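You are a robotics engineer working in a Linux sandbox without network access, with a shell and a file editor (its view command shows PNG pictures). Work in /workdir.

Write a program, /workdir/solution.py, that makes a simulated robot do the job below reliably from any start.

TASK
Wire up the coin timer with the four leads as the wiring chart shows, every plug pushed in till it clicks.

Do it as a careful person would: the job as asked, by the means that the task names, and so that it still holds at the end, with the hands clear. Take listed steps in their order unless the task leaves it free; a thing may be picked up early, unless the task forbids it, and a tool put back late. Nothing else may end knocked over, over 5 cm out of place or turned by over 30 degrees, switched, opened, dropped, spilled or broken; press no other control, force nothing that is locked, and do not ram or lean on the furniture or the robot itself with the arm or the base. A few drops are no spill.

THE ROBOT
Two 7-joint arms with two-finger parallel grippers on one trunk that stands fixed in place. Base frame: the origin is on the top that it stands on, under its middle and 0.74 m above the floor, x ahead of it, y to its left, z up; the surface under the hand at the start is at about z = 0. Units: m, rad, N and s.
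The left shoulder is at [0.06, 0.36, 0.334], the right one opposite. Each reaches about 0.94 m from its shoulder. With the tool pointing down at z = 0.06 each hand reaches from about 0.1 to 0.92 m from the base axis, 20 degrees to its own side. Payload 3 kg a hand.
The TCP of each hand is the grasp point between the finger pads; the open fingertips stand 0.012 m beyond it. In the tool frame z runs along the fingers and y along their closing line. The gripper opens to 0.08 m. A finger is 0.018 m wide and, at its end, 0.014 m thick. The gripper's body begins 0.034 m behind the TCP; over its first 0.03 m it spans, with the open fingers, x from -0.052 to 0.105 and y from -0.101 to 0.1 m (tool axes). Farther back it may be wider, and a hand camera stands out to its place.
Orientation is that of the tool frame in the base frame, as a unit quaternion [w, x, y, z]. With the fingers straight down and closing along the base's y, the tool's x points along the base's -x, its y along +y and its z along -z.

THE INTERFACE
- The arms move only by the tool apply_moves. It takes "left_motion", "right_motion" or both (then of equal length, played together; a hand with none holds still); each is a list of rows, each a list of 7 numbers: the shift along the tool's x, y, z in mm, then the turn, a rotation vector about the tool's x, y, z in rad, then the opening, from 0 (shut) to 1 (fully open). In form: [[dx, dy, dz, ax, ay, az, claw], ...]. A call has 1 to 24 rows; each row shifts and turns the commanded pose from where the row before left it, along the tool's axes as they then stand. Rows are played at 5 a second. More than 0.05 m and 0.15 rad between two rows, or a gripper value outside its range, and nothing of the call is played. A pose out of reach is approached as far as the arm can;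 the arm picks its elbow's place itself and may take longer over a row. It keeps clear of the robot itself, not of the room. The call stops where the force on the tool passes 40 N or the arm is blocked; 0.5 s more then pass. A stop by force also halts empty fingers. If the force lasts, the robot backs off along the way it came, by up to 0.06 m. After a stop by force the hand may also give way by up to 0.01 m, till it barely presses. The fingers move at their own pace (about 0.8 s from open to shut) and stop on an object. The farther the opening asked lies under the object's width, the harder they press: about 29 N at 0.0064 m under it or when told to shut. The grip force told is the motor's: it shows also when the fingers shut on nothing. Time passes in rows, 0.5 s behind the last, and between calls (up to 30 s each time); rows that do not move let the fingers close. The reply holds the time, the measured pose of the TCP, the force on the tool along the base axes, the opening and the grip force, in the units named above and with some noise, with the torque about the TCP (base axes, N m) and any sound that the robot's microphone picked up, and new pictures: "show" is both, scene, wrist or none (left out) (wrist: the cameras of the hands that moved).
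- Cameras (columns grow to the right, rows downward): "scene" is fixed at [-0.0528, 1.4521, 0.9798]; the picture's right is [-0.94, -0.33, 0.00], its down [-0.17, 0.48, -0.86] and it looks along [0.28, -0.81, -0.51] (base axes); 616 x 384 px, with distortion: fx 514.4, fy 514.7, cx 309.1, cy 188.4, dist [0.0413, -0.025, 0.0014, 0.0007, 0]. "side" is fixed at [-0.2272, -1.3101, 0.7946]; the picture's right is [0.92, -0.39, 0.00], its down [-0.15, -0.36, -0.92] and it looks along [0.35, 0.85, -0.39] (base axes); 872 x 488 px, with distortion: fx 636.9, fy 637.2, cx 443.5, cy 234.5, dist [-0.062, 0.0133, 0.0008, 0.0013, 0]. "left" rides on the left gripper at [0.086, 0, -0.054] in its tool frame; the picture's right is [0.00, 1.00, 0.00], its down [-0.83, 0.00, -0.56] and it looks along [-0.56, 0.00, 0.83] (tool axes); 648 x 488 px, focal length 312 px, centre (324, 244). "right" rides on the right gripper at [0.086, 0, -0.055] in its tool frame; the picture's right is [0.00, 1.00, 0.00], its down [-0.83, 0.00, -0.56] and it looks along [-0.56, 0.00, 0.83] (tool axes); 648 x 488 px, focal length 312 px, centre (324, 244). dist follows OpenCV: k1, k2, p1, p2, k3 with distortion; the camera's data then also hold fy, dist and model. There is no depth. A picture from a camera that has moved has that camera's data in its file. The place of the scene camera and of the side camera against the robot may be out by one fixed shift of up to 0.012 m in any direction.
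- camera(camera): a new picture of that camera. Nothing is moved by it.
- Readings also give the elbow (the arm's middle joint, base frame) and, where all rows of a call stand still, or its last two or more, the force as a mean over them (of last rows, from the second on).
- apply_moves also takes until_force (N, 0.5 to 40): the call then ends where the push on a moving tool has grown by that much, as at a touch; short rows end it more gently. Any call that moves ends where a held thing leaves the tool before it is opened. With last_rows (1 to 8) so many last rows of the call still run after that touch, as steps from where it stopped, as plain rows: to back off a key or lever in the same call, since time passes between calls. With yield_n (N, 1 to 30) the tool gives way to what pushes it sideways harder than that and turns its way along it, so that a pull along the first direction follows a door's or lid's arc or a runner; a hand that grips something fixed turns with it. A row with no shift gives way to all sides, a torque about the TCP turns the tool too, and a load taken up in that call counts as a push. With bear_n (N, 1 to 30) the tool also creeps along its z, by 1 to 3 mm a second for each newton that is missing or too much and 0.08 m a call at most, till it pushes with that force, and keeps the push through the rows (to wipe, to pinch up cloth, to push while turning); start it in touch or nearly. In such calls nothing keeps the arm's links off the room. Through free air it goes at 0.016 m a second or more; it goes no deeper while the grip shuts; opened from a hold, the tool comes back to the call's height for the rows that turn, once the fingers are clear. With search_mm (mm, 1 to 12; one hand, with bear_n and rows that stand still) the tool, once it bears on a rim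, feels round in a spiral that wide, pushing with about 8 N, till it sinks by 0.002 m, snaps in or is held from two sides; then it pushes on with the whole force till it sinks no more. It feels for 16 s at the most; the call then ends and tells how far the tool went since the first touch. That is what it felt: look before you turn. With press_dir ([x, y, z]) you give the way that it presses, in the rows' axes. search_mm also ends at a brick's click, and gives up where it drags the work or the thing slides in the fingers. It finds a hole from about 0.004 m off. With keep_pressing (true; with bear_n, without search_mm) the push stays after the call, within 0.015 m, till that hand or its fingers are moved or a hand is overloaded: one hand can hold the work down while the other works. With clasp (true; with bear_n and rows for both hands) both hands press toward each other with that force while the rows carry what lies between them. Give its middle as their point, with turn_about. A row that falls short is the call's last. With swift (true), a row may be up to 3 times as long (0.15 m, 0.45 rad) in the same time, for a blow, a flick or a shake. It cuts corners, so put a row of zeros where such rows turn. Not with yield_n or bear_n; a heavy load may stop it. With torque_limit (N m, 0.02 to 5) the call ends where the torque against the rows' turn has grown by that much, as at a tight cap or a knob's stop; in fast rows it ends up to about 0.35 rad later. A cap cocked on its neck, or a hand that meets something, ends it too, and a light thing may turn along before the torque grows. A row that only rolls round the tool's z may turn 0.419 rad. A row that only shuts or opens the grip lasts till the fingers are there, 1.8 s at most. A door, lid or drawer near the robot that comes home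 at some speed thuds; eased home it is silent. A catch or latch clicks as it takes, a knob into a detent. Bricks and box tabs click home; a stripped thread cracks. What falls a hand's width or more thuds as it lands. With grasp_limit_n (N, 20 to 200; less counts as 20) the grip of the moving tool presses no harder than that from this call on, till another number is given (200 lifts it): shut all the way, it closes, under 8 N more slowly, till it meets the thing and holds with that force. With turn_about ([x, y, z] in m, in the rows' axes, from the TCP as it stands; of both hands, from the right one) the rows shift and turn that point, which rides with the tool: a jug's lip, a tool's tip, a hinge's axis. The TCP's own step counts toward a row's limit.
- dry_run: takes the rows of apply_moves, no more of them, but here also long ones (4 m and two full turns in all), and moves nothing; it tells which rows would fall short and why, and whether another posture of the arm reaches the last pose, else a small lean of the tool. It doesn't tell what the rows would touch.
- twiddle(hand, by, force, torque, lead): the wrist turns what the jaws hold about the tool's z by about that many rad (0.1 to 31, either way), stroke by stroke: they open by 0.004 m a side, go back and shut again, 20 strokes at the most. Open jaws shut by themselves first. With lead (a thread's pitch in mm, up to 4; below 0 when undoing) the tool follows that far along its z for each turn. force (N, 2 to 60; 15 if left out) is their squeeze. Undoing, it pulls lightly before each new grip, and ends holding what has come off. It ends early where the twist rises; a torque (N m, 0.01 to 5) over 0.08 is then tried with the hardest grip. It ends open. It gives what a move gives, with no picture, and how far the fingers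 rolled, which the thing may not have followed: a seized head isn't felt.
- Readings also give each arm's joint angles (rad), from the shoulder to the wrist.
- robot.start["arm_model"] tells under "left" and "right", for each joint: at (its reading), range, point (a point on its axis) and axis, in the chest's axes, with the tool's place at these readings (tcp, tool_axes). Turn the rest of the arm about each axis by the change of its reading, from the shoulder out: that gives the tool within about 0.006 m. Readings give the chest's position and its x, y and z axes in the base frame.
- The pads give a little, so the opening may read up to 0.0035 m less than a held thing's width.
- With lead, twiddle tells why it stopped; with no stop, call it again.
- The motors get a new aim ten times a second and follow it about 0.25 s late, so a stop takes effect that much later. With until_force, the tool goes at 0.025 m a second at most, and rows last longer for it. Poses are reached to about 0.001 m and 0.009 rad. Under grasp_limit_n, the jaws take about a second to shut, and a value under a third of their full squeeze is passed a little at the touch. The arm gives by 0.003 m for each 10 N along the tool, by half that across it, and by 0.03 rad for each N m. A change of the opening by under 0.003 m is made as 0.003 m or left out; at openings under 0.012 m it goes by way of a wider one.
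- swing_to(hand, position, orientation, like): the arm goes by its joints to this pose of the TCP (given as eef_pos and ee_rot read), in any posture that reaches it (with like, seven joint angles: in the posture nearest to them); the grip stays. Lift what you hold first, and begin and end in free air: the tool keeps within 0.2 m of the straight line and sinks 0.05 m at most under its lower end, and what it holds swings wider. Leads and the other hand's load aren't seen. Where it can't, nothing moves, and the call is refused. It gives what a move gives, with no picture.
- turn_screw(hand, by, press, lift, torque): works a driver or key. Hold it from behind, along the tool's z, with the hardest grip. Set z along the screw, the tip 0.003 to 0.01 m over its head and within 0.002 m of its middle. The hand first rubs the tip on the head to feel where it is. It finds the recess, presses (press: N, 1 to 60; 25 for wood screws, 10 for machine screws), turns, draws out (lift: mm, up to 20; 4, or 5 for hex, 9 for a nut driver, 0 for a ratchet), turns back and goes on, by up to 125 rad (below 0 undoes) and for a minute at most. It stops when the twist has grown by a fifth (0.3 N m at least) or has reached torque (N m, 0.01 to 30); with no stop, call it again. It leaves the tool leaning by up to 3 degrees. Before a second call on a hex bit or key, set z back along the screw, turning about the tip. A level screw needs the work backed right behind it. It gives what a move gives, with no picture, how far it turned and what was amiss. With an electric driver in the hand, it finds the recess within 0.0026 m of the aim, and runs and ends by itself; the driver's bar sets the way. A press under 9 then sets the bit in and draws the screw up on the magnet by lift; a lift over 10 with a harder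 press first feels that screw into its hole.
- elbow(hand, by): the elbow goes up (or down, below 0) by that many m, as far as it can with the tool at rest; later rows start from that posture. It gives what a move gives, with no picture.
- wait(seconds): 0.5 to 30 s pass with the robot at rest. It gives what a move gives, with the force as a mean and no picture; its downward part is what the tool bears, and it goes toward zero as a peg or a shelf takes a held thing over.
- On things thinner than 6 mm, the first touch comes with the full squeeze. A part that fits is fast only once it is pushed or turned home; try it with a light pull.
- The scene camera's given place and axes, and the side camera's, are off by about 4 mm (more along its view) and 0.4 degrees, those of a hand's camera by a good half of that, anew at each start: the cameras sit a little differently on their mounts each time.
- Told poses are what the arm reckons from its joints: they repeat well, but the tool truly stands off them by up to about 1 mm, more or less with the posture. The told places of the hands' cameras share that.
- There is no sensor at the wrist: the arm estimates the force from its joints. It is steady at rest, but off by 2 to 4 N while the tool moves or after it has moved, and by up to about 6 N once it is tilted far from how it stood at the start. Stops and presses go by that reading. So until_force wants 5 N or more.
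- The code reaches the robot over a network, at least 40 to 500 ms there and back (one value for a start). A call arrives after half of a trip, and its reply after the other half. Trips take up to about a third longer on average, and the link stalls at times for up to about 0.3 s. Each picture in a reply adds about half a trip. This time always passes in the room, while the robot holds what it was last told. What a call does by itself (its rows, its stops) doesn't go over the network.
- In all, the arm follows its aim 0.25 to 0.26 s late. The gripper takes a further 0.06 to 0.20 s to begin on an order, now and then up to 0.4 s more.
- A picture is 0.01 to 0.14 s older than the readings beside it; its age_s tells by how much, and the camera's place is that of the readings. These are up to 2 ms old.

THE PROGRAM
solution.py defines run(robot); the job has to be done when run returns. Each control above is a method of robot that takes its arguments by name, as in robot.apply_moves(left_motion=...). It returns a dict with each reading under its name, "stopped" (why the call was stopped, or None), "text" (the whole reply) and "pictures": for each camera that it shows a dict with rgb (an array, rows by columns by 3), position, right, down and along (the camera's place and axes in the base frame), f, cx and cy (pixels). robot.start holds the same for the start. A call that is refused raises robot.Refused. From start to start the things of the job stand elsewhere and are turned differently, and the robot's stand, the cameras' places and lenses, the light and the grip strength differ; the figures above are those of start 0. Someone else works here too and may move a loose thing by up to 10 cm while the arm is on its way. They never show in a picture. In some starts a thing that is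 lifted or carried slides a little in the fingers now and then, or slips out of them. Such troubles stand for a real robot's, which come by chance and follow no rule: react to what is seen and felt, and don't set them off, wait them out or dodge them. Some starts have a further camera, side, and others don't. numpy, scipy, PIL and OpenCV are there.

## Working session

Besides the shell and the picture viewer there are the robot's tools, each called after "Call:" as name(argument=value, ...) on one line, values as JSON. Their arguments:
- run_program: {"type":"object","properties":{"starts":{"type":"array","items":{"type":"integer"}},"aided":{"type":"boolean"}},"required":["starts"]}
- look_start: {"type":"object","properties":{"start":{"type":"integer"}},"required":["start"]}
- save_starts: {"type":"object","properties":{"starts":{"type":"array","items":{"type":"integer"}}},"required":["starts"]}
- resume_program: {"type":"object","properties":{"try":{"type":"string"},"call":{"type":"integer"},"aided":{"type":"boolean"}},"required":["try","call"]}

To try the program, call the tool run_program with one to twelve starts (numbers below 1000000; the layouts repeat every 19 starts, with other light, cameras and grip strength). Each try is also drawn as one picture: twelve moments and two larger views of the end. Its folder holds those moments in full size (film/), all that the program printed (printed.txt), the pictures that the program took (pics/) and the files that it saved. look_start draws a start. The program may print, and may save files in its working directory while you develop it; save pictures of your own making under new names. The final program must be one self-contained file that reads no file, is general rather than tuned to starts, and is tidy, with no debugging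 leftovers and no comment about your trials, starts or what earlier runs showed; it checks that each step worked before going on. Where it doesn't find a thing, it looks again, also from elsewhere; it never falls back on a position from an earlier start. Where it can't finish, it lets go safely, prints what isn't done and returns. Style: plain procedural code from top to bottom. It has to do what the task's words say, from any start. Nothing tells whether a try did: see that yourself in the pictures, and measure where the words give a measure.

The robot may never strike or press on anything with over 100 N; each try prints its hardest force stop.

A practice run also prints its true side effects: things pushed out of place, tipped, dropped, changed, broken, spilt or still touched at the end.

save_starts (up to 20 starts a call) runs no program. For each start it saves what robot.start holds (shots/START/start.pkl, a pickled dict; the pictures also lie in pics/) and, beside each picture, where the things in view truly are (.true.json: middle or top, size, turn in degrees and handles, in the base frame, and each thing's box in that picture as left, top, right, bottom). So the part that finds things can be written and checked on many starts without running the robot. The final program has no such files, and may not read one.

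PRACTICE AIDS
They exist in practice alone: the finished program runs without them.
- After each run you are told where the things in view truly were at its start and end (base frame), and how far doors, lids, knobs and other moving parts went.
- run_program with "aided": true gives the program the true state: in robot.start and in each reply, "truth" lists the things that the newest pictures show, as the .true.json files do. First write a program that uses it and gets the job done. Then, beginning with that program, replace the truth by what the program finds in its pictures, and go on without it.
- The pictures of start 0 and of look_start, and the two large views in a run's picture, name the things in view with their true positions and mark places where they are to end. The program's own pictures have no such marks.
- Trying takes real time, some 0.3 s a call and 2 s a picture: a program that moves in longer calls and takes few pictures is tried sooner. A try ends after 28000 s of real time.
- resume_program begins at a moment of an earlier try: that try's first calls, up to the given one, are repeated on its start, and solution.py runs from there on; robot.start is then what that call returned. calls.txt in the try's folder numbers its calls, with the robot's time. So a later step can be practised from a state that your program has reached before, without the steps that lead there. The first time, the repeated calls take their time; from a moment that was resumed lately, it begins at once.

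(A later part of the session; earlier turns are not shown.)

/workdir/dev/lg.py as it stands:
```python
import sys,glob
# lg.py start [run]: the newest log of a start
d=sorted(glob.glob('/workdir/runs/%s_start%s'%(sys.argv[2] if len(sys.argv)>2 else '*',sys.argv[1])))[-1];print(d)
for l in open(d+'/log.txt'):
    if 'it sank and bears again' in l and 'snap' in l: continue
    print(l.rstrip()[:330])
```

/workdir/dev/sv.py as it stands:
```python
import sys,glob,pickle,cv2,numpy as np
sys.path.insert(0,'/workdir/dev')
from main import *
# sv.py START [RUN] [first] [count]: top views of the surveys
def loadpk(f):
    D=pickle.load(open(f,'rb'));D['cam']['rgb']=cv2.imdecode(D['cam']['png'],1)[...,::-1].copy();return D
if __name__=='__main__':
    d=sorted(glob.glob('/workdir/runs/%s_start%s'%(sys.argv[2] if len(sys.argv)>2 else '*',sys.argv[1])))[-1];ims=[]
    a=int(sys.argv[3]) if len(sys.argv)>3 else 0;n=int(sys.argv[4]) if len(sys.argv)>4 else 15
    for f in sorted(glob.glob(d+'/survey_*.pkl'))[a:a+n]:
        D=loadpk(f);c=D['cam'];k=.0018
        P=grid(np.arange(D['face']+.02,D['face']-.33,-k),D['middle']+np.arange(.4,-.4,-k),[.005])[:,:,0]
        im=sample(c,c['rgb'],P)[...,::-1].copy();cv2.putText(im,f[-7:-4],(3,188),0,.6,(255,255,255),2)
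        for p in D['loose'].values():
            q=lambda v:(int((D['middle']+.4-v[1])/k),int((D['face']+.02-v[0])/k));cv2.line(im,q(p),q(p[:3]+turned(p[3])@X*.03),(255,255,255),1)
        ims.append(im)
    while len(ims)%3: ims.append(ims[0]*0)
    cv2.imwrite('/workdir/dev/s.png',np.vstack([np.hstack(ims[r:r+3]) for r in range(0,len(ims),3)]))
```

```bash
cd /workdir; python dev/lg.py 0 | cut -c1-200; python dev/sv.py 0
```

```text
/workdir/runs/015_start0
  19 #14 rig 440.0 90.0 [2.8 -3.0 0.3] [-0.4 0.3 2.6]
  22 #16 SURVEY@14 home 0 rL[40 46 -8] rR[55 -74 -7] yL[82 -209 6] yR[65 -331 3] gL[78 306 11] gR[59 187 11] bL[64 -18 10] bR[41 -136 11] b>r
  32 #20   swing failed left [-0.0,-0.1,-1.1,1.9,0.0,1.4,-0.8] [2.1,0.3,-1.1,2.4,-0.1,0.4,1.3]
  55 #32   pick bR r skew0 [43 -137 11] w 15 err [0.5 0.4 0.0] 0
  68 #37   ! apply  row 3 (right hand): FORCE  (-0.4 0.4 0.2)
  79 #38   push True [-0.0 1.4 2.1] inhand 1.23 true [-0.6 -0.2 0.0] 90 0 port [0.0 2.0 -0.5] 0.687
  89 #45 SURVEY@39 home 1 rL[40 45 -8] rR[54 -75 -7] yL[79 -211 5] yR[64 -332 5] gR[79 306 12] bL[60 -24 32] MISSING:gL
  89 #45    odd (g [61 185 9] z7 90 14)
  92 #48   via [380.0 357.0 250.0]
 101 #53   pick rL r skew0 [43 45 -7] w 15 err [0.6 0.1 0.0] 0
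 127 #59   ! apply  row 5 (right hand): FORCE  (-1.6 0 0.5)
 133 #60   push True [0.4 0.5 3.0] inhand 2.29 true [-1.6 0.2 0.5] 90 0 port [0.0 -2.2 -0.8] 0.421
 139 #64 SURVEY@61 home 2 rR[1 287 1] yL[80 -211 4] yR[64 -332 5] gR[78 306 11] bL[0 -291 -2] b>r r>g MISSING:gL
 139 #64    odd (g [61 185 9] z7 90 14) (r [80 -16 -76] z7 90 14) (b [72 27 55] z9 83 20)
 139 #64 CONNECT rR None
 144 #66   aside [91 269 53] [170 88 -0]
 153 #71   ! apply  row 2 (right hand): FORCE heard: pop (-0.5 0.1 -0.3)
 157 #73 SHIFT rR r True
 162 #76 SURVEY@73 home 1 rL[27 308 30] rR[77 -18 -85] yL[81 -210 7] yR[64 -332 6] gL[78 306 10] gR[59 187 11] bL[1 -291 -3] b>r r>g
 162 #76    odd (r [31 304 32] z8 84 19) (b [72 27 55] z9 83 20)
 174 #83   pick rL r skew-24 [28 302 9] w 15.4 err [2.1 0.7 -1.0] 1
 183 #88   ! apply  row 5 (right hand): FORCE  (0.4 0.8 0.4)
 184 #89   ! apply srch row 5 (right hand): it sank and bears again, or is held from two sides : [0.0051, 0.0001, 0.0045] (-0.6 1.1 -0.1)
 193 #90   push False [-4.9 2.1 4.7] inhand 3.4 true [-0.6 -0.1 1.7] 84 1 port [0.0 -2.2 -1.0] 0.533
 193 #91     after [-0.5 -0.8 1.5] 83 -3
 194 #92   move short [16.7 -1.1 -0.1] 0.0167
 198 #96   ! apply  row 5 (right hand): FORCE  (1.1 0 0.4)
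 206 #97   push True [-1.0 0.1 4.4] inhand 4.09 true [0.4 -0.4 1.9] 84 0 port [0.0 -2.2 -1.0] 0.499
 212 #102 SURVEY@98 home 2 rR[2 288 -1] yL[80 -210 4] yR[64 -331 4] gL[79 306 11] gR[59 187 11] bL[1 -291 -4] b>r r>g
 212 #102    odd (r [80 -16 -77] z7 90 14) (b [73 27 55] z9 83 20)
 227 #111   via [380.0 -73.0 170.0]
 236 #116   pick gR r skew0 [60 185 10] w 15 err [0.5 0.4 0.0] 1
 262 #122   ! apply  row 6 (right hand): FORCE  (0.8 -0.9 1.4)
 270 #123   push True [0.7 0.2 6.0] inhand 1.09 true [-0.3 0.1 -2.2] 99 0 port [0.0 1.0 -0.8] 0.669
 278 #128 SURVEY@124 home 3 rR[2 287 0] yL[81 -211 4] yR[64 -332 4] gL[1 -181 -4] bL[1 -292 -4] b>r g>r
 278 #128    odd (g [82 114 60] z7 89 15) (r [79 -16 -73] z7 90 14) (b [74 27 57] z9 83 19)
 284 #131   via [380.0 253.0 250.0]
 289 #135   ! apply  row 8 (right hand): FORCE  (0.5 0.5 2.9)
 293 #136   pick yL r skew-24 [80 -213 -17] w 15 err [1.6 1.4 0.0] 0
 324 #142   ! apply  row 3 (right hand): FORCE  (0.3 0.2 1.5)
 330 #143   push True [-4.5 0.5 3.7] inhand 0.0944 true [4.5 -0.9 -2.2] 90 -1 port [0.0 -0.7 -0.5] 0.654
 336 #148 SURVEY@144 home 4 rR[76 -17 -79] yR[119 -151 -79] gL[78 115 60] bL[2 -291 -4] b>r y>b y>r
 336 #148    odd (b [76 26 58] z9 83 19) (y [121 -151 -87] z12 82 28)
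 336 #148 CONNECT bL None
 355 #157   aside [73 -275 -31] [144 -87 -0]
 360 #159 SHIFT bL l False
 365 #163 SURVEY@159 home 4 rR[-0 290 1] yR[120 -147 -78] gL[80 117 60] bL[3 -286 -4] b>r g>b g>r y>r y>b
 365 #163    odd (r [79 -16 -71] z7 90 14) (b [76 26 58] z9 83 19) (y [121 -151 -87] z12 82 28)
 365 #163 SHIFT yR l None
 384 #172   pick gL l skew-12 [79 114 49] w 15 err [0.6 0.6 0.0] 0
 395 #177   ! apply  row 3 (left hand): FORCE  (0.3 1.3 1.2)
 400 #178   push True [-0.2 -0.4 3.5] inhand 2.7 true [0.0 0.1 1.2] 92 0 port [0.0 0.5 -1.8] 0.565
 408 #183 SURVEY@179 home 5 rR[1 290 0] yR[3 178 4] bL[2 -286 -4] y>g y>r
 408 #183    odd (r [79 -16 -71] z7 90 14) (b [76 26 59] z9 83 19) (y [131 -145 -72] z9 82 21)
 408 #183 CONNECT yR None
 435 #196   aside [47 175 4] [94 -75 -0]
 440 #198 SHIFT yR r False
 444 #201 SURVEY@198 home 5 rR[76 -17 -78] yR[129 -144 -75] bL[2 -291 -5] y>r
 444 #201    odd (b [76 26 59] z9 83 19) (y [131 -145 -72] z9 82 21)
 444 #201 CONNECT bL None
 462 #209   aside [73 -275 -29] [164 -87 -0]
 466 #211 SHIFT bL l False
 472 #215 SURVEY@211 home 5 rR[1 290 0] yR[130 -140 -71] bL[2 -285 -4] y>r
 472 #215    odd (r [79 -16 -71] z7 90 14) (b [76 26 59] z9 83 19) (y [131 -145 -72] z9 82 21)
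 472 #215   swing failed left [1.7,-0.5,-1.0,2.2,-0.0,1.6,0.8] [-1.2,0.9,1.8,2.9,-1.1,1.0,0.1]
 479 #218   aside [174 17 -86] [150 -62 -0]
 484 #221   ! apply  row 7 (left hand): the force on the tool passed its limit at 40 N (the readings are from after the s stops so far: 1, the hardest at 40 N (1.1 -0.2 0.5)
 487 #222   ! apply   stops so far: 1, the hardest at 40 N (1.3 -0.3 0.2)
 488 #223   ! apply   left hand out of reach, approached as far as the arm can: row 3 (row 3: the arm would meet the robot's body; short by 0. (1.9 -0.4 2)
 490 #223   move short [-26.3 109.9 -51.6] 1.5
 490 #224   ! apply   stops so far: 1, the hardest at 40 N (2.7 0.1 2.7)
 492 #225   ! apply   stops so far: 1, the hardest at 40 N (2.9 0.2 2.6)
 493 #225 SHIFT yR l True
 493 #226   ! apply   left hand out of reach, approached as far as the arm can: row 2 (row 2: the arm would meet the robot's body; short by 0. (2.2 0.7 0.1)
 495 #226   move short [0.4 -0.4 -166.5] 0.00423
 495 #227   ! swing   stops so far: 1, the hardest at 40 N (0.1 -0.1 1.1)
 496 #228   ! swing   stops so far: 1, the hardest at 40 N (3.5 2.2 1)
 498 #229 SURVEY@225 home 5 rR[4 288 0] yR[8 177 -174] bL[4 -287 -6] y>r
 498 #229    odd (r [79 -16 -71] z7 90 14) (b [76 26 58] z9 83 20) (y [148 -118 -80] z8 85 18)
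 498 #229 CONNECT rR None
 498 #229   swing failed left [1.9,-0.8,-1.2,2.2,-0.2,1.6,1.1] [2.1,0.9,-1.8,3.0,1.4,0.8,-0.8]
 498 #230   ! swing   stops so far: 1, the hardest at 40 N (1.7 1.3 0.9)
 503 #231   ! swing   stops so far: 1, the hardest at 40 N (2.4 -0.1 0.6)
 505 #232   ! swing   stops so far: 1, the hardest at 40 N (2.5 1.2 1.4)
 507 #233   ! swing   stops so far: 1, the hardest at 40 N (3.7 0.6 1.8)
 510 #234   ! swing   stops so far: 1, the hardest at 40 N (1.9 -0.6 -0.3)
 512 #235   ! swing   stops so far: 1, the hardest at 40 N (2.1 -1.2 1.1)
 515 #236   ! swing   stops so far: 1, the hardest at 40 N (0.4 -1.5 -0.4)
 517 #237   aside [48 287 6] [134 88 -0]
 517 #238   ! apply   stops so far: 1, the hardest at 40 N (1.9 1.6 0.3)
 522 #239 SHIFT rR r False
 522 #240   ! apply   stops so far: 1, the hardest at 40 N (1.3 -1.1 0.5)
 524 #241   ! swing   stops so far: 1, the hardest at 40 N (-0.1 0.4 -0.9)
 526 #242 SURVEY@239 home 5 rR[1 287 1] yR[145 -117 -82] bL[1 -291 -5] y>r
 526 #242    odd (r [79 -16 -71] z7 90 14) (b [76 26 58] z9 83 20) (y [148 -118 -80] z8 85 18)
 526 #243   ! swing   stops so far: 1, the hardest at 40 N (1.9 -1.4 -0.9)
 532 #244   ! swing   stops so far: 1, the hardest at 40 N (0.7 0.2 1.2)
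 534 #245   aside [181 1 -67] [130 -75 -0]
 534 #246   ! apply   stops so far: 1, the hardest at 40 N (0.6 -3.1 0.9)
 538 #248   ! apply   stops so far: 1, the hardest at 40 N (1.4 0.8 0.1)
 541 #249   ! apply   stops so far: 1, the hardest at 40 N (1.4 0.6 -0.3)
 542 #250   ! apply   stops so far: 1, the hardest at 40 N (1 3.1 0)
 551 #251   ! apply  row 9 (right hand): FORCE stops so far: 1, the hardest at 40 N (1.4 2.3 3.2)
 555 #252   ! apply   stops so far: 1, the hardest at 40 N (0.4 -1.8 1.2)
 556 #252 SHIFT yR r True
 556 #253   ! apply   stops so far: 1, the hardest at 40 N (-0.4 0.4 -0.5)
 559 #254   ! swing   stops so far: 1, the hardest at 40 N (0.7 -0.2 1.7)
 560 #255   ! swing   stops so far: 1, the hardest at 40 N (0.8 -0.2 0.6)
 562 #256 SURVEY@252 home 5 rR[1 287 -1] yR[1 174 9] bL[1 -291 -5] y>g g>b y>r
 562 #256    odd (r [76 -13 -65] z7 90 14) (b [73 28 57] z9 84 19) (y [140 -146 -94] z9 77 25)
 562 #257   ! swing   stops so far: 1, the hardest at 40 N (1.1 -1.1 -0.5)
 568 #258   ! swing   stops so far: 1, the hardest at 40 N (1 0 -0.1)
 570 #259   ! swing   stops so far: 1, the hardest at 40 N (0.7 2.8 0)
 572 #260   ! swing   stops so far: 1, the hardest at 40 N (-3.9 -0.1 1.1)
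 575 #261   ! swing   stops so far: 1, the hardest at 40 N (-0.7 4.7 -0.4)
 577 #262   ! swing   stops so far: 1, the hardest at 40 N (3.7 4 -1.3)
 580 #263   ! swing   stops so far: 1, the hardest at 40 N (2.1 1.7 0.7)
 583 #264   aside [72 -275 -32] [164 -75 -0]
 583 #265   ! apply   stops so far: 1, the hardest at 40 N (1.6 1 1)
 587 #266 SHIFT bL l False
 587 #267   ! apply   stops so far: 1, the hardest at 40 N (3.4 0.6 1.5)
 590 #268   ! swing   stops so far: 1, the hardest at 40 N (1.2 1.2 0.9)
 591 #269   ! swing   stops so far: 1, the hardest at 40 N (2.3 -0.4 1.6)
 593 #270 SURVEY@266 home 5 rR[3 290 1] yR[140 -142 -96] bL[3 -286 -4] y>b y>g g>b y>r
 593 #270    odd (r [76 -13 -65] z7 90 14) (b [73 28 57] z9 84 19) (y [140 -146 -94] z9 77 25)
 593 #270   swing failed left [1.7,-0.5,-1.0,2.2,-0.0,1.6,0.8] [2.1,0.8,-1.9,2.9,1.4,0.8,-1.4]
 593 #271   ! swing   stops so far: 1, the hardest at 40 N (2.7 -0.3 1.1)
 598 #272   ! swing   stops so far: 1, the hardest at 40 N (2.4 2.8 -0.1)
 600 #273   ! swing   stops so far: 1, the hardest at 40 N (2.2 2.5 2.1)
 602 #274   ! swing   stops so far: 1, the hardest at 40 N (0.9 0.2 -1.2)
 603 #275   ! swing   stops so far: 1, the hardest at 40 N (2.2 1.3 1)
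 604 #275   swing failed left [-0.9,-0.6,1.1,3.0,1.3,0.6,-1.3] [2.1,0.7,-1.9,2.9,1.4,0.7,-1.4]
 604 #276   ! swing   stops so far: 1, the hardest at 40 N (2.2 1.5 1)
 606 #276   swing failed left [-0.9,-0.6,1.1,3.0,1.3,0.6,-1.3] [2.2,0.7,-2.0,3.0,1.3,0.7,-1.4]
 606 #276   swing failed left [-0.9,-0.6,1.1,3.0,1.3,0.6,-1.3] [2.2,0.7,-2.0,3.0,1.4,0.7,-1.4]
 606 #277   ! swing   stops so far: 1, the hardest at 40 N (2.3 1.4 0.8)
 607 #278   ! swing   stops so far: 1, the hardest at 40 N (2.7 2.1 1.2)
 609 #279   ! swing   stops so far: 1, the hardest at 40 N (0.7 1.5 1.4)
 611 #279   !refused swing_to it found no way there; nothing moved
 611 #279   swing failed left [0.2,-0.7,-0.5,3.0,-0.4,0.6,-0.2] [0.8,-0.7,-1.3,3.0,-1.2,0.6,0.3]
 611 #279   swing failed left [0.2,-0.7,-0.5,3.0,-0.4,0.6,-0.2] [-2.3,0.7,1.9,3.0,-1.2,0.5,0.3]
 611 #279   swing failed left [0.2,-0.7,-0.5,3.0,-0.4,0.6,-0.2] [2.1,0.9,-1.9,2.9,1.4,0.9,-1.4]
 611 #279   !refused swing_to it found no way there; nothing moved
 611 #279   swing failed left [0.2,-0.7,-0.5,3.0,-0.4,0.6,-0.2] [0.8,-0.8,-1.3,3.0,-1.2,0.6,0.3]
 611 #280   ! swing   stops so far: 1, the hardest at 40 N (2.8 1.4 -0.1)
 614 #281   ! swing   stops so far: 1, the hardest at 40 N (3.4 0.1 2.1)
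 616 #281   swing failed left [-0.9,-0.6,1.1,3.0,1.3,0.6,-1.3] [2.1,0.9,-1.9,2.9,1.5,0.9,-1.4]
 616 #281   swing failed left [-0.9,-0.6,1.1,3.0,1.3,0.6,-1.3] [-2.3,0.8,1.8,3.0,-1.3,0.6,0.3]
 616 #282   ! swing   stops so far: 1, the hardest at 40 N (1.7 -1.6 0.9)
 619 #283   ! swing   stops so far: 1, the hardest at 40 N (2.9 -1.1 1.4)
 621 #284   ! swing   stops so far: 1, the hardest at 40 N (1.7 2.9 0.5)
 623 #285   ! swing   stops so far: 1, the hardest at 40 N (1.5 0.6 -0.5)
 624 #286   ! swing   stops so far: 1, the hardest at 40 N (2.7 -1.6 0)
 626 #287   ! swing   stops so far: 1, the hardest at 40 N (3 -1.6 1.3)
 628 #288   ! swing   stops so far: 1, the hardest at 40 N (1.9 0.9 -0.2)
 630 #289   ! swing   stops so far: 1, the hardest at 40 N (0.6 1.1 0.5)
 632 #290   aside [57 286 13] [104 88 -0]
 632 #291   ! apply   stops so far: 1, the hardest at 40 N (1.8 -0.5 0.4)
 637 #292 SHIFT rR r False
 637 #293   ! apply   stops so far: 1, the hardest at 40 N (0.7 0.3 0.4)
 639 #294   ! swing   stops so far: 1, the hardest at 40 N (0.1 -0.1 0.6)
 641 #295 SURVEY@292 home 5 rR[72 -15 -75] yR[138 -146 -95] bL[1 -291 -5] y>g y>r
 641 #295    odd (b [73 28 57] z9 84 19) (y [140 -146 -94] z9 77 25)
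 641 #295 CONNECT bL None
 641 #296   ! swing   stops so far: 1, the hardest at 40 N (2.1 -1.8 -0.3)
 647 #297   ! swing   stops so far: 1, the hardest at 40 N (0.2 0.8 1.4)
 648 #298   ! swing   stops so far: 1, the hardest at 40 N (2.7 0.7 1.4)
 650 #299   ! swing   stops so far: 1, the hardest at 40 N (3.8 2.5 1.5)
 652 #300   ! swing   stops so far: 1, the hardest at 40 N (3.4 3.6 -0.2)
 654 #301   ! swing   stops so far: 1, the hardest at 40 N (0.3 2.2 -0.1)
 656 #302   ! swing   stops so far: 1, the hardest at 40 N (3 1.8 1.7)
 659 #303   aside [73 -275 -32] [164 -87 -0]
 659 #304   ! apply   stops so far: 1, the hardest at 40 N (2.8 0.3 0.4)
 663 #305 SHIFT bL l False
 663 #306   ! apply   stops so far: 1, the hardest at 40 N (2.9 0.3 0.3)
 664 #307   ! apply   stops so far: 1, the hardest at 40 N (2.2 0.4 1.2)
 667 #307 END real 1.23e+03 cpu 58.8
```

```bash
cd /workdir; wc -l dev/main.py dev/hook.py; sed -n 1,420p dev/main.py
```

```text
  941 dev/main.py
   99 dev/hook.py
 1040 total
"""Wire the coin timer: push both plugs of each of the four leads into their ports till they click.

The hand cameras find the rig and the plugs. One arm works at a time while the other waits aside.
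After every step the bench is looked over again, and the next step is chosen from what is seen.
Lengths are in metres and angles in degrees, in the base frame, unless a comment says otherwise.
"""
from functools import lru_cache
from itertools import permutations, product
from types import SimpleNamespace

import cv2
import numpy as np
from scipy.spatial.transform import Rotation

# The wiring chart: each lead's two ports, the left one first.
WIRING = {
    'red': ('POWER SUPPLY', 'timer POWER'),
    'yellow': ('COIN ACCEPTOR', 'timer COIN'),
    'green': ('timer LOCK', 'LID LOCK'),
    'blue': ('timer VALVE', 'WATER VALVE'),
}
# The rig: how far each port lies to the left of the timer's middle, and how high.
PORTS = {
    'POWER SUPPLY': .267, 'COIN ACCEPTOR': .163, 'timer POWER': .0727, 'timer LOCK': .0242,
    'timer COIN': -.0242, 'timer VALVE': -.0727, 'LID LOCK': -.163, 'WATER VALVE': -.267,
}
PORT_Z = .0422
LEAD = {port: colour for colour, ports in WIRING.items() for port in ports}
MATE = {port: mate for ports in WIRING.values() for port, mate in (ports, ports[::-1])}
# The leads: the range of hues of each, which ones have flat tips, and a plug's body.
HUES = {'red': (-14, 12), 'yellow': (45, 70), 'green': (98, 150), 'blue': (215, 242)}
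FLAT = ('yellow', 'green')
BODY = np.array([.028, .016, .014])

# A plug is held at its rear, fingers leaning forward, so that the hand stays clear of the boxes.
LEAN = 30
HOLD = np.array([-.0125, 0, .0092])
OPEN, AJAR, SHUT = .08, .026, 0.
CARRY_Z = .09
# Two plugs of a lead farther apart than this draw each other along.
SPAN = .29
MOST_STEPS = 45
HANDS = ('left', 'right')
PARKED = np.array([0, -.1, -1.15, 1.9, 0, 1.4, -.8])
# Edges of a dark finger pad in mm (tool axes, y from its inner face): from, to, outward.
PAD_EDGES = [
    ((9, 9.6, -4), (9, 9.6, 9), (0, 1, 0)),
    ((8, 8.55, -5), (-8, 9.25, -4.6), (0, 1, 0)),
    ((9, 1, 10.1), (9, 8.5, 10.1), (0, 0, 1)),
    ((-9, 1.5, -4.6), (-9, 8, -4.6), (0, 0, -1)),
    ((-9, .7, -3), (-9, .7, 2), (0, -1, 0)),
]
X, Y, Z = np.eye(3)
norm = np.linalg.norm


class Stuck(Exception):
    """The work cannot go on."""


# ---------------------------------------------------------------- geometry

def grid(*axes):
    return np.stack(np.meshgrid(*axes, indexing='ij'), -1)


def ramp(value, zero, one):
    return np.clip((value - zero) / (one - zero), 0, 1)


def wrap(angle):
    return (angle + 180) % 360 - 180


def turned(heading, rise=0):
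    """Axes whose x points along a heading and rises by an angle."""
    return Rotation.from_euler('ZY', [heading, -rise], degrees=True).as_matrix()


def tool(heading, lean):
    """The tool's axes with the fingers leaning from straight down toward a heading."""
    return turned(heading, lean) @ np.diag([-1., 1, -1])


def turn_between(a, b):
    return Rotation.from_matrix(a.T @ b).as_rotvec()


def steps(path, shift, turn):
    """A path of poses (place, axes), cut into steps no longer than shift and turn (rad)."""
    poses = [path[0]]
    for (p, a), (q, b) in zip(path, path[1:]):
        spin = turn_between(a, b)
        count = int(max(norm(q - p) / shift, norm(spin) / turn)) + 1
        for part in np.arange(1, count + 1) / count:
            poses.append((p + (q - p) * part, a @ Rotation.from_rotvec(spin * part).as_matrix()))
    return poses


def port_place(s, port):
    return np.array([s.face, s.middle + PORTS[port], PORT_Z])


def seated_plug(s, port):
    """A plug is [x, y, z, heading] of its body's middle."""
    return np.append(port_place(s, port) - X * BODY[0] / 2, 0)


# ---------------------------------------------------------------- room for the hand and the arm

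def hand_boxes(opening):
    """The hand as boxes (low corner, high corner) in the tool's axes."""
    half = opening * 500
    boxes = [((-20, -101, -105), (20, 101, -36)), ((-52, -17, -88), (-20, 17, -45)),
             ((76, -14, -80), (104, 14, -48)), ((-45, -75, -230), (45, 75, -105))]
    for side in (1, -1):
        boxes += [((-9, side * half, -6), (9, side * (half + 14), 11)),
                  ((-10, side * (half + 9), -36), (10, side * (half + 26), -16))]
    return np.sort(np.array(boxes), axis=1) / 1000


def hand_points(places, axes, opening):
    points = np.concatenate([grid(*np.linspace(*box, 3).T).reshape(-1, 3) for box in hand_boxes(opening)])
    return points @ axes.transpose(0, 2, 1) + places[:, None]


def room(s, points):
    """How far points are from the rig, from all that stands beyond and beside it, and from the arms' feet."""
    x, y, z = np.moveaxis(points - [s.face, s.middle, 0], -1, 0)
    foot = np.hypot(points[..., 0] - .06, np.abs(points[..., 1]) - .36)
    pole = np.hypot(points[..., 0] - .05 + .25 * z, points[..., 1])
    return np.min([
        np.max([-.016 - x, np.abs(y) - .33, z - .011], 0),
        np.max([-x, np.abs(y) - .31, z - .135], 0),
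        np.maximum(.08 - x, z - .35),
        np.maximum(y + .374, z - .26),
        np.maximum(.58 - y, z - .35),
        np.maximum(foot - .085, z - .3),
        pole - np.where(z < .14, .07, .04),
    ], 0)


def hand_fits(s, path, opening, plugs=(), margin=.002):
    """Whether the hand goes along a path without meeting the bench, the rig or these plugs."""
    places, axes = map(np.array, zip(*steps(path, .008, .08)))
    points = hand_points(places, axes, opening)
    if points[..., 2].min() < 0 or room(s, points).min() < margin:
        return False
    boxes = hand_boxes(opening)
    for plug in plugs:
        skin = grid(np.linspace(-.02, .02, 7), [-.006, 0, .006], [0, .006]).reshape(-1, 3)
        local = (plug[:3] + skin @ turned(plug[3]).T - places[:, None]) @ axes
        local = local.reshape(-1, 1, 3)
        if ((local > boxes[:, 0]) & (local < boxes[:, 1])).all(2).any():
            return False
    return True


def arm_shape(s, hand, joints):
    """For rows of joint angles: the tool's place and axes, and a point and the axis of each joint."""
    model = s.robot.start['arm_model'][hand]
    turn = np.tile(np.array(s.robot.start['chest axes']).T, (len(joints), 1, 1))
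    shift = np.array(s.robot.start['chest position'])
    points, axes = [], []
    for point, axis, angle in zip(model['point'], model['axis'], (joints - model['at']).T):
        points.append(turn @ point + shift)
        axes.append(turn @ axis)
        turn = turn @ Rotation.from_rotvec(np.outer(angle, axis) / norm(axis)).as_matrix()
        shift = points[-1] - turn @ point
    return turn @ model['tcp'] + shift, turn @ np.array(model['tool_axes']).T, np.stack(points, 1), np.stack(axes, 1)


def arm_room(s, points):
    """The least room round the forearm and the wrist, also from the other arm; the elbow has to stay high."""
    links = np.concatenate([np.linspace(points[:, 3], points[:, 4], 5, axis=1), points[:, 6:]], 1)
    other_arm = norm(links[..., :2] - points[:, :1, :2] * [1, -1], axis=2) - .095
    return np.min([np.minimum(room(s, links), other_arm).min(1) - .06, points[:, 3, 2] - .3, points[:, 3, 0] + .22], 0)


def reach(s, hand, joints, pose, rounds):
    """Least joint steps to a pose, as the arm takes them: the new joints, and how far (rad) from trouble."""
    low, high = np.array(s.robot.start['arm_model'][hand]['range']).T
    for _ in range(rounds):
        place, axes, points, spins = arm_shape(s, hand, joints)
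        miss = np.c_[pose[0] - place, Rotation.from_matrix(pose[1] @ axes.transpose(0, 2, 1)).as_rotvec()]
        effect = np.concatenate([np.cross(spins, place[:, None] - points), spins], 2)
        square = effect.transpose(0, 2, 1) @ effect + 1e-5 * np.eye(6)
        step = (effect @ np.linalg.solve(square, miss[..., None]))[..., 0]
        joints = np.clip(joints + step * .4 / np.maximum(np.abs(step).max(1, keepdims=True), .4), low, high)
    # The elbow's bend follows from the reach alone, so it may come closer to its stop.
    spare = np.minimum(joints - low, high - joints) * [1, 1, 1, 1.5, 1, 1, 1]
    slack = np.minimum(spare.min(1), 10 * arm_room(s, points))
    return joints, np.where(norm(miss, axis=1) < .002, slack, -1)


def slack_along(s, hand, joints, path):
    """For rows of joint angles, the least distance (rad) from trouble as the tool follows a path."""
    joints, slack = reach(s, hand, joints, path[0], 3)
    for pose in steps(path, .025, .1):
        going = slack > .1
        if going.any():
            joints[going], here = reach(s, hand, joints[going], pose, 3)
            slack[going] = np.minimum(slack[going], here)
    return slack


def postures(s, path, hands):
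    """Hands and first postures from which a path can be followed, the easiest first."""
    found = []
    for hand in hands:
        now = np.array(s.now[hand + '_joint angles'])
        seeds = s.dice.uniform([-1.5, -1, -2, 1, -2.8, -.5, -3.6], [2.8, 1.5, 2.5, 3, 2.8, 2, 2], (300, 7))
        first, _ = reach(s, hand, np.vstack([now, seeds]), path[0], 25)
        slack = slack_along(s, hand, first, path)
        worth = np.minimum(slack, .45) - .025 * np.abs(first - now).max(1) + .05 * (hand == s.hand)
        found += [(worth[row], hand, first[row]) for row in np.flatnonzero(slack > .1)]
    choices = []
    for _, hand, posture in sorted(found, key=lambda choice: -choice[0]):
        if all(hand != other or np.abs(posture - like).max() > .6 for other, like in choices):
            choices.append((hand, posture))
    return choices


# ---------------------------------------------------------------- moving

def tool_pose(s, hand=None):
    hand = hand or s.hand
    w, *xyz = s.now[hand + '_ee_rot']
    return np.array(s.now[hand + '_eef_pos']), Rotation.from_quat([*xyz, w]).as_matrix()


def width(s):
    return s.now[s.hand + '_width']


def play(s, rows, **options):
    """Plays rows with the working hand; tells whether they ran through."""
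    for first in range(0, len(rows), 24):
        s.now = s.robot.apply_moves(**{s.hand + '_motion': rows[first:first + 24]}, **options)
        s.clicked |= 'snap' in str(s.now.get('heard'))
        if s.now['stopped']:
            return False
    return True


def rows_along(s, path, opening, shift, turn):
    poses = steps([tool_pose(s)] + path, shift, turn)
    return np.array([[*(a.T @ (q - p) * 1000), *turn_between(a, b), min(opening / OPEN, 1)]
                     for (p, a), (q, b) in zip(poses, poses[1:])]).tolist()


def move(s, path, opening, shift=.025, **options):
    """Moves the working hand along a path of poses; tells whether it got to the end."""
    through = play(s, rows_along(s, path, opening, shift, .12), **options)
    place, axes = tool_pose(s)
    return through and norm(place - path[-1][0]) < .004 and norm(turn_between(axes, path[-1][1])) < .04


def can_follow(s, path):
    """Whether the arm can follow a path from where it stands, by its own reckoning too."""
    if slack_along(s, s.hand, np.array([s.now[s.hand + '_joint angles']]), [tool_pose(s)] + path)[0] < .1:
        return False
    cuts = (rows_along(s, path, AJAR, shift, 5 * shift) for shift in (.04, .07, .12, 1))
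    rows = next(rows for rows in cuts if len(rows) <= 24)
    return 'fall short' not in s.robot.dry_run(**{s.hand + '_motion': rows})['text']


def grip(s, opening):
    play(s, [[0] * 6 + [opening / OPEN]] * 2)


def swing(s, goal, pose=None):
    """Takes the working arm through free air to a posture, in hops short enough to know its way."""
    now = np.array(s.now[s.hand + '_joint angles'])
    low, high = np.array(s.robot.start['arm_model'][s.hand]['range']).T
    for spread in np.linspace(0, .8, 80):
        via = np.clip((now + goal) / 2 + s.dice.normal(0, spread, 7), low + .1, high - .1)
        places, axes, points, _ = arm_shape(s, s.hand, np.r_[np.linspace(now, via, 25), np.linspace(via, goal, 25)])
        outline = hand_points(places, axes, OPEN)
        clear = np.min([room(s, outline).min(1), outline[..., 2].min(1) - .1, arm_room(s, points) + .03], 0)
        if clear.min() > min(.025, clear[0] - .003, clear[-1] - .003):
            break
    else:
        return False
    route = [now, via, goal] if spread else [now, goal]
    hops = np.concatenate([np.linspace(a, b, int(np.abs(b - a).max() / .9) + 2)[1:] for a, b in zip(route, route[1:])])
    poses = list(zip(*arm_shape(s, s.hand, hops)[:2]))
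    for hop, (place, axes) in zip(hops, poses[:-1] + [pose or poses[-1]]):
        quaternion = np.roll(Rotation.from_matrix(axes).as_quat(), 1)
        try:
            s.now = s.robot.swing_to(hand=s.hand, position=place.tolist(), orientation=quaternion.tolist(), like=hop.tolist())
        except s.robot.Refused:
            return False
        if s.now['stopped']:
            return False
    return True


def heading_of(axes):
    return np.degrees(np.arctan2(-axes[0, 1], axes[1, 1]))


def rise(s):
    """Takes the working hand back from the rig and up into free air."""
    place, axes = tool_pose(s)
    if place[2] < .19:
        back = place - axes @ Z * .03 + Z * .01
        move(s, [(back, axes), (np.append(back[:2], .21), axes)], width(s), .02)


def begin(s, path, hands=HANDS):
    """Brings a hand that can follow a path to its first pose, with the other arm parked."""
    for hand, posture in postures(s, path, hands)[:5]:
        if hand != s.hand and swing(s, PARKED):
            s.hand = hand
        if hand == s.hand and swing(s, posture, path[0]) and (len(path) == 1 or can_follow(s, path[1:])):
            return True
    return False


# ---------------------------------------------------------------- seeing

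def project(camera, points):
    rays = points - camera['position']
    depth = np.maximum(rays @ camera['along'], .001)
    return np.stack([camera['cx'] - .5 + camera['f'] * (rays @ camera['right']) / depth,
                     camera['cy'] - .5 + camera['f'] * (rays @ camera['down']) / depth], -1)


def sample(camera, image, points, border=cv2.BORDER_CONSTANT):
    """The image's values at a two-dimensional array of points in space."""
    pixels = project(camera, points).astype(np.float32)
    return cv2.remap(image, pixels[..., 0], pixels[..., 1], cv2.INTER_LINEAR, borderMode=border)


def bench_points(s):
    """The bench in front of the rig, at the height of a plug's middle, every 2 mm."""
    return grid(np.arange(.08, s.face - .008, .002), s.middle + np.arange(-.38, .56, .002), [BODY[2] / 2])[:, :, 0]


def colour_masks(s, camera, faintest):
    """For each lead, how much each pixel looks like it (0 to 1). The bench serves as the grey."""
    rgb = cv2.GaussianBlur(camera['rgb'].astype(np.float32), (0, 0), .7)
    bench = sample(camera, rgb, bench_points(s)[::5, ::5])
    if camera['position'][2] > .3 and bench.any():
        s.grey[s.hand] = np.median(bench[bench.any(2)], 0) + 1
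    grey = s.grey[s.hand]
    hue, saturation, value = cv2.split(cv2.cvtColor(rgb * np.float32(grey.mean() / grey), cv2.COLOR_RGB2HSV))
    vivid = ramp(saturation, .14, .32) * ramp(saturation * value, faintest, 3 * faintest)
    vivid = np.maximum(vivid, .8 * ramp(saturation, .06, .14) * ramp(value, 150, 190))
    # Yellow in the shade has the hue of wood, but is purer.
    hue += 12 * ramp(saturation, .68, .82) * ((hue > 25) & (hue < 48))
    masks = {colour: vivid * ramp(np.abs(wrap(hue - (low + high) / 2)), (high - low) / 2 + 5, (high - low) / 2)
             for colour, (low, high) in HUES.items()}
    # Where red and green meet, they blend into yellow.
    masks['yellow'] *= 1 - np.minimum(*(cv2.dilate(masks[colour], np.ones((7, 7))) for colour in ('red', 'green')))
    return masks


def picture(s, faintest=10):
    """A new picture of the working hand's camera, with its corrected place and its colour masks."""
    camera = dict(s.robot.camera(camera=s.hand)['pictures'][s.hand])
    for key in ('position', 'right', 'down', 'along'):
        camera[key] = np.array(camera[key], float)
    camera['grey'] = np.log(camera['rgb'].astype(np.float32).mean(2) + 20)
    camera['position'] += tool_pose(s)[1] @ s.camera_shift[s.hand]
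    camera['masks'] = colour_masks(s, camera, faintest)
    return camera


def check_camera(s):
    """Finds how far the camera sits off its told place, from where it sees the open hand's pads."""
    camera = picture(s)
    place, axes = tool_pose(s)
    points = np.concatenate([np.linspace(a, b, 8) for a, b, _ in PAD_EDGES]) / 1000 + Y * width(s) / 2
    outward = np.repeat([edge[2] for edge in PAD_EDGES], 8, 0) / 1000
    points, outward = (np.r_[v, v * [1, -1, 1]] @ axes.T for v in (points, outward))
    shift = np.zeros(3)
    for span, gap in ((.01, 1.2), (.0016, .5), (.0004, .4)):
        shifts = shift + grid(*[np.linspace(-span, span, 21)] * 3).reshape(-1, 1, 3)
        inner, outer = (sample(camera, camera['grey'], place + points + side * outward - shifts) for side in (-gap, gap))
        contrast = np.tanh(2 * (outer - inner)).mean(1)
        shift = shifts[contrast.argmax(), 0]
    if contrast.max() > .55:
        s.camera_shift[s.hand] += axes.T @ shift
    return contrast.max() > .55


def port_rim(flat, across, up):
    """A port's bright rim (0 to 1) at these distances from its middle."""
    off = np.maximum(np.abs(across) - .0073, np.abs(up) - .0057) if flat else np.hypot(across, up) - .004
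    return np.exp(-(off / .0008) ** 2).astype(np.float32)


def find_timer(camera, faces, middles):
    """Where the picture shows the timer's row of four ports: how well, x of the face, y of the middle."""
    step = middles[1] - middles[0]
    across, ups = np.arange(-.094, .094, step), np.arange(-.024, .0145, step)
    y, z = np.moveaxis(grid(across, ups), -1, 0)
    drawing = np.full(y.shape + (3,), (25, 70, 115), np.float32)
    for colour, ports in WIRING.items():
        for offset in (PORTS[port] for port in ports if port.startswith('timer')):
            drawing[(np.abs(y - offset) < .014) & (np.abs(z) < .013)] = 20
            drawing += 70 * port_rim(colour in FLAT, y - offset, z)[..., None]
    ys = middles[0] + across[0] + step * np.arange(len(middles) + len(across) - 1)
    found = []
    for face in faces:
        front = sample(camera, camera['rgb'].astype(np.float32), grid([face], ys, PORT_Z + ups)[0])
        match = cv2.matchTemplate(front, drawing, cv2.TM_CCOEFF_NORMED)[:, 0] * ramp(front.std(), 3, 6)
        found.append((match.max(), face, middles[match.argmax()]))
    return max(found)


def find_port(camera, place, flat):
    """A port's middle on the face near the place given, and how well it is seen."""
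    inner, outer = np.arange(-36, 37) * .00025, np.arange(-52, 53) * .00025
    front = sample(camera, camera['grey'], place + grid([0], outer, outer)[0])
    rim = port_rim(flat, *np.moveaxis(grid(inner, inner), -1, 0))
    _, quality, _, (up, across) = cv2.minMaxLoc(cv2.matchTemplate(front, rim, cv2.TM_CCOEFF_NORMED))
    return place + np.array([0, across - 16, up - 16]) * .00025, quality
```

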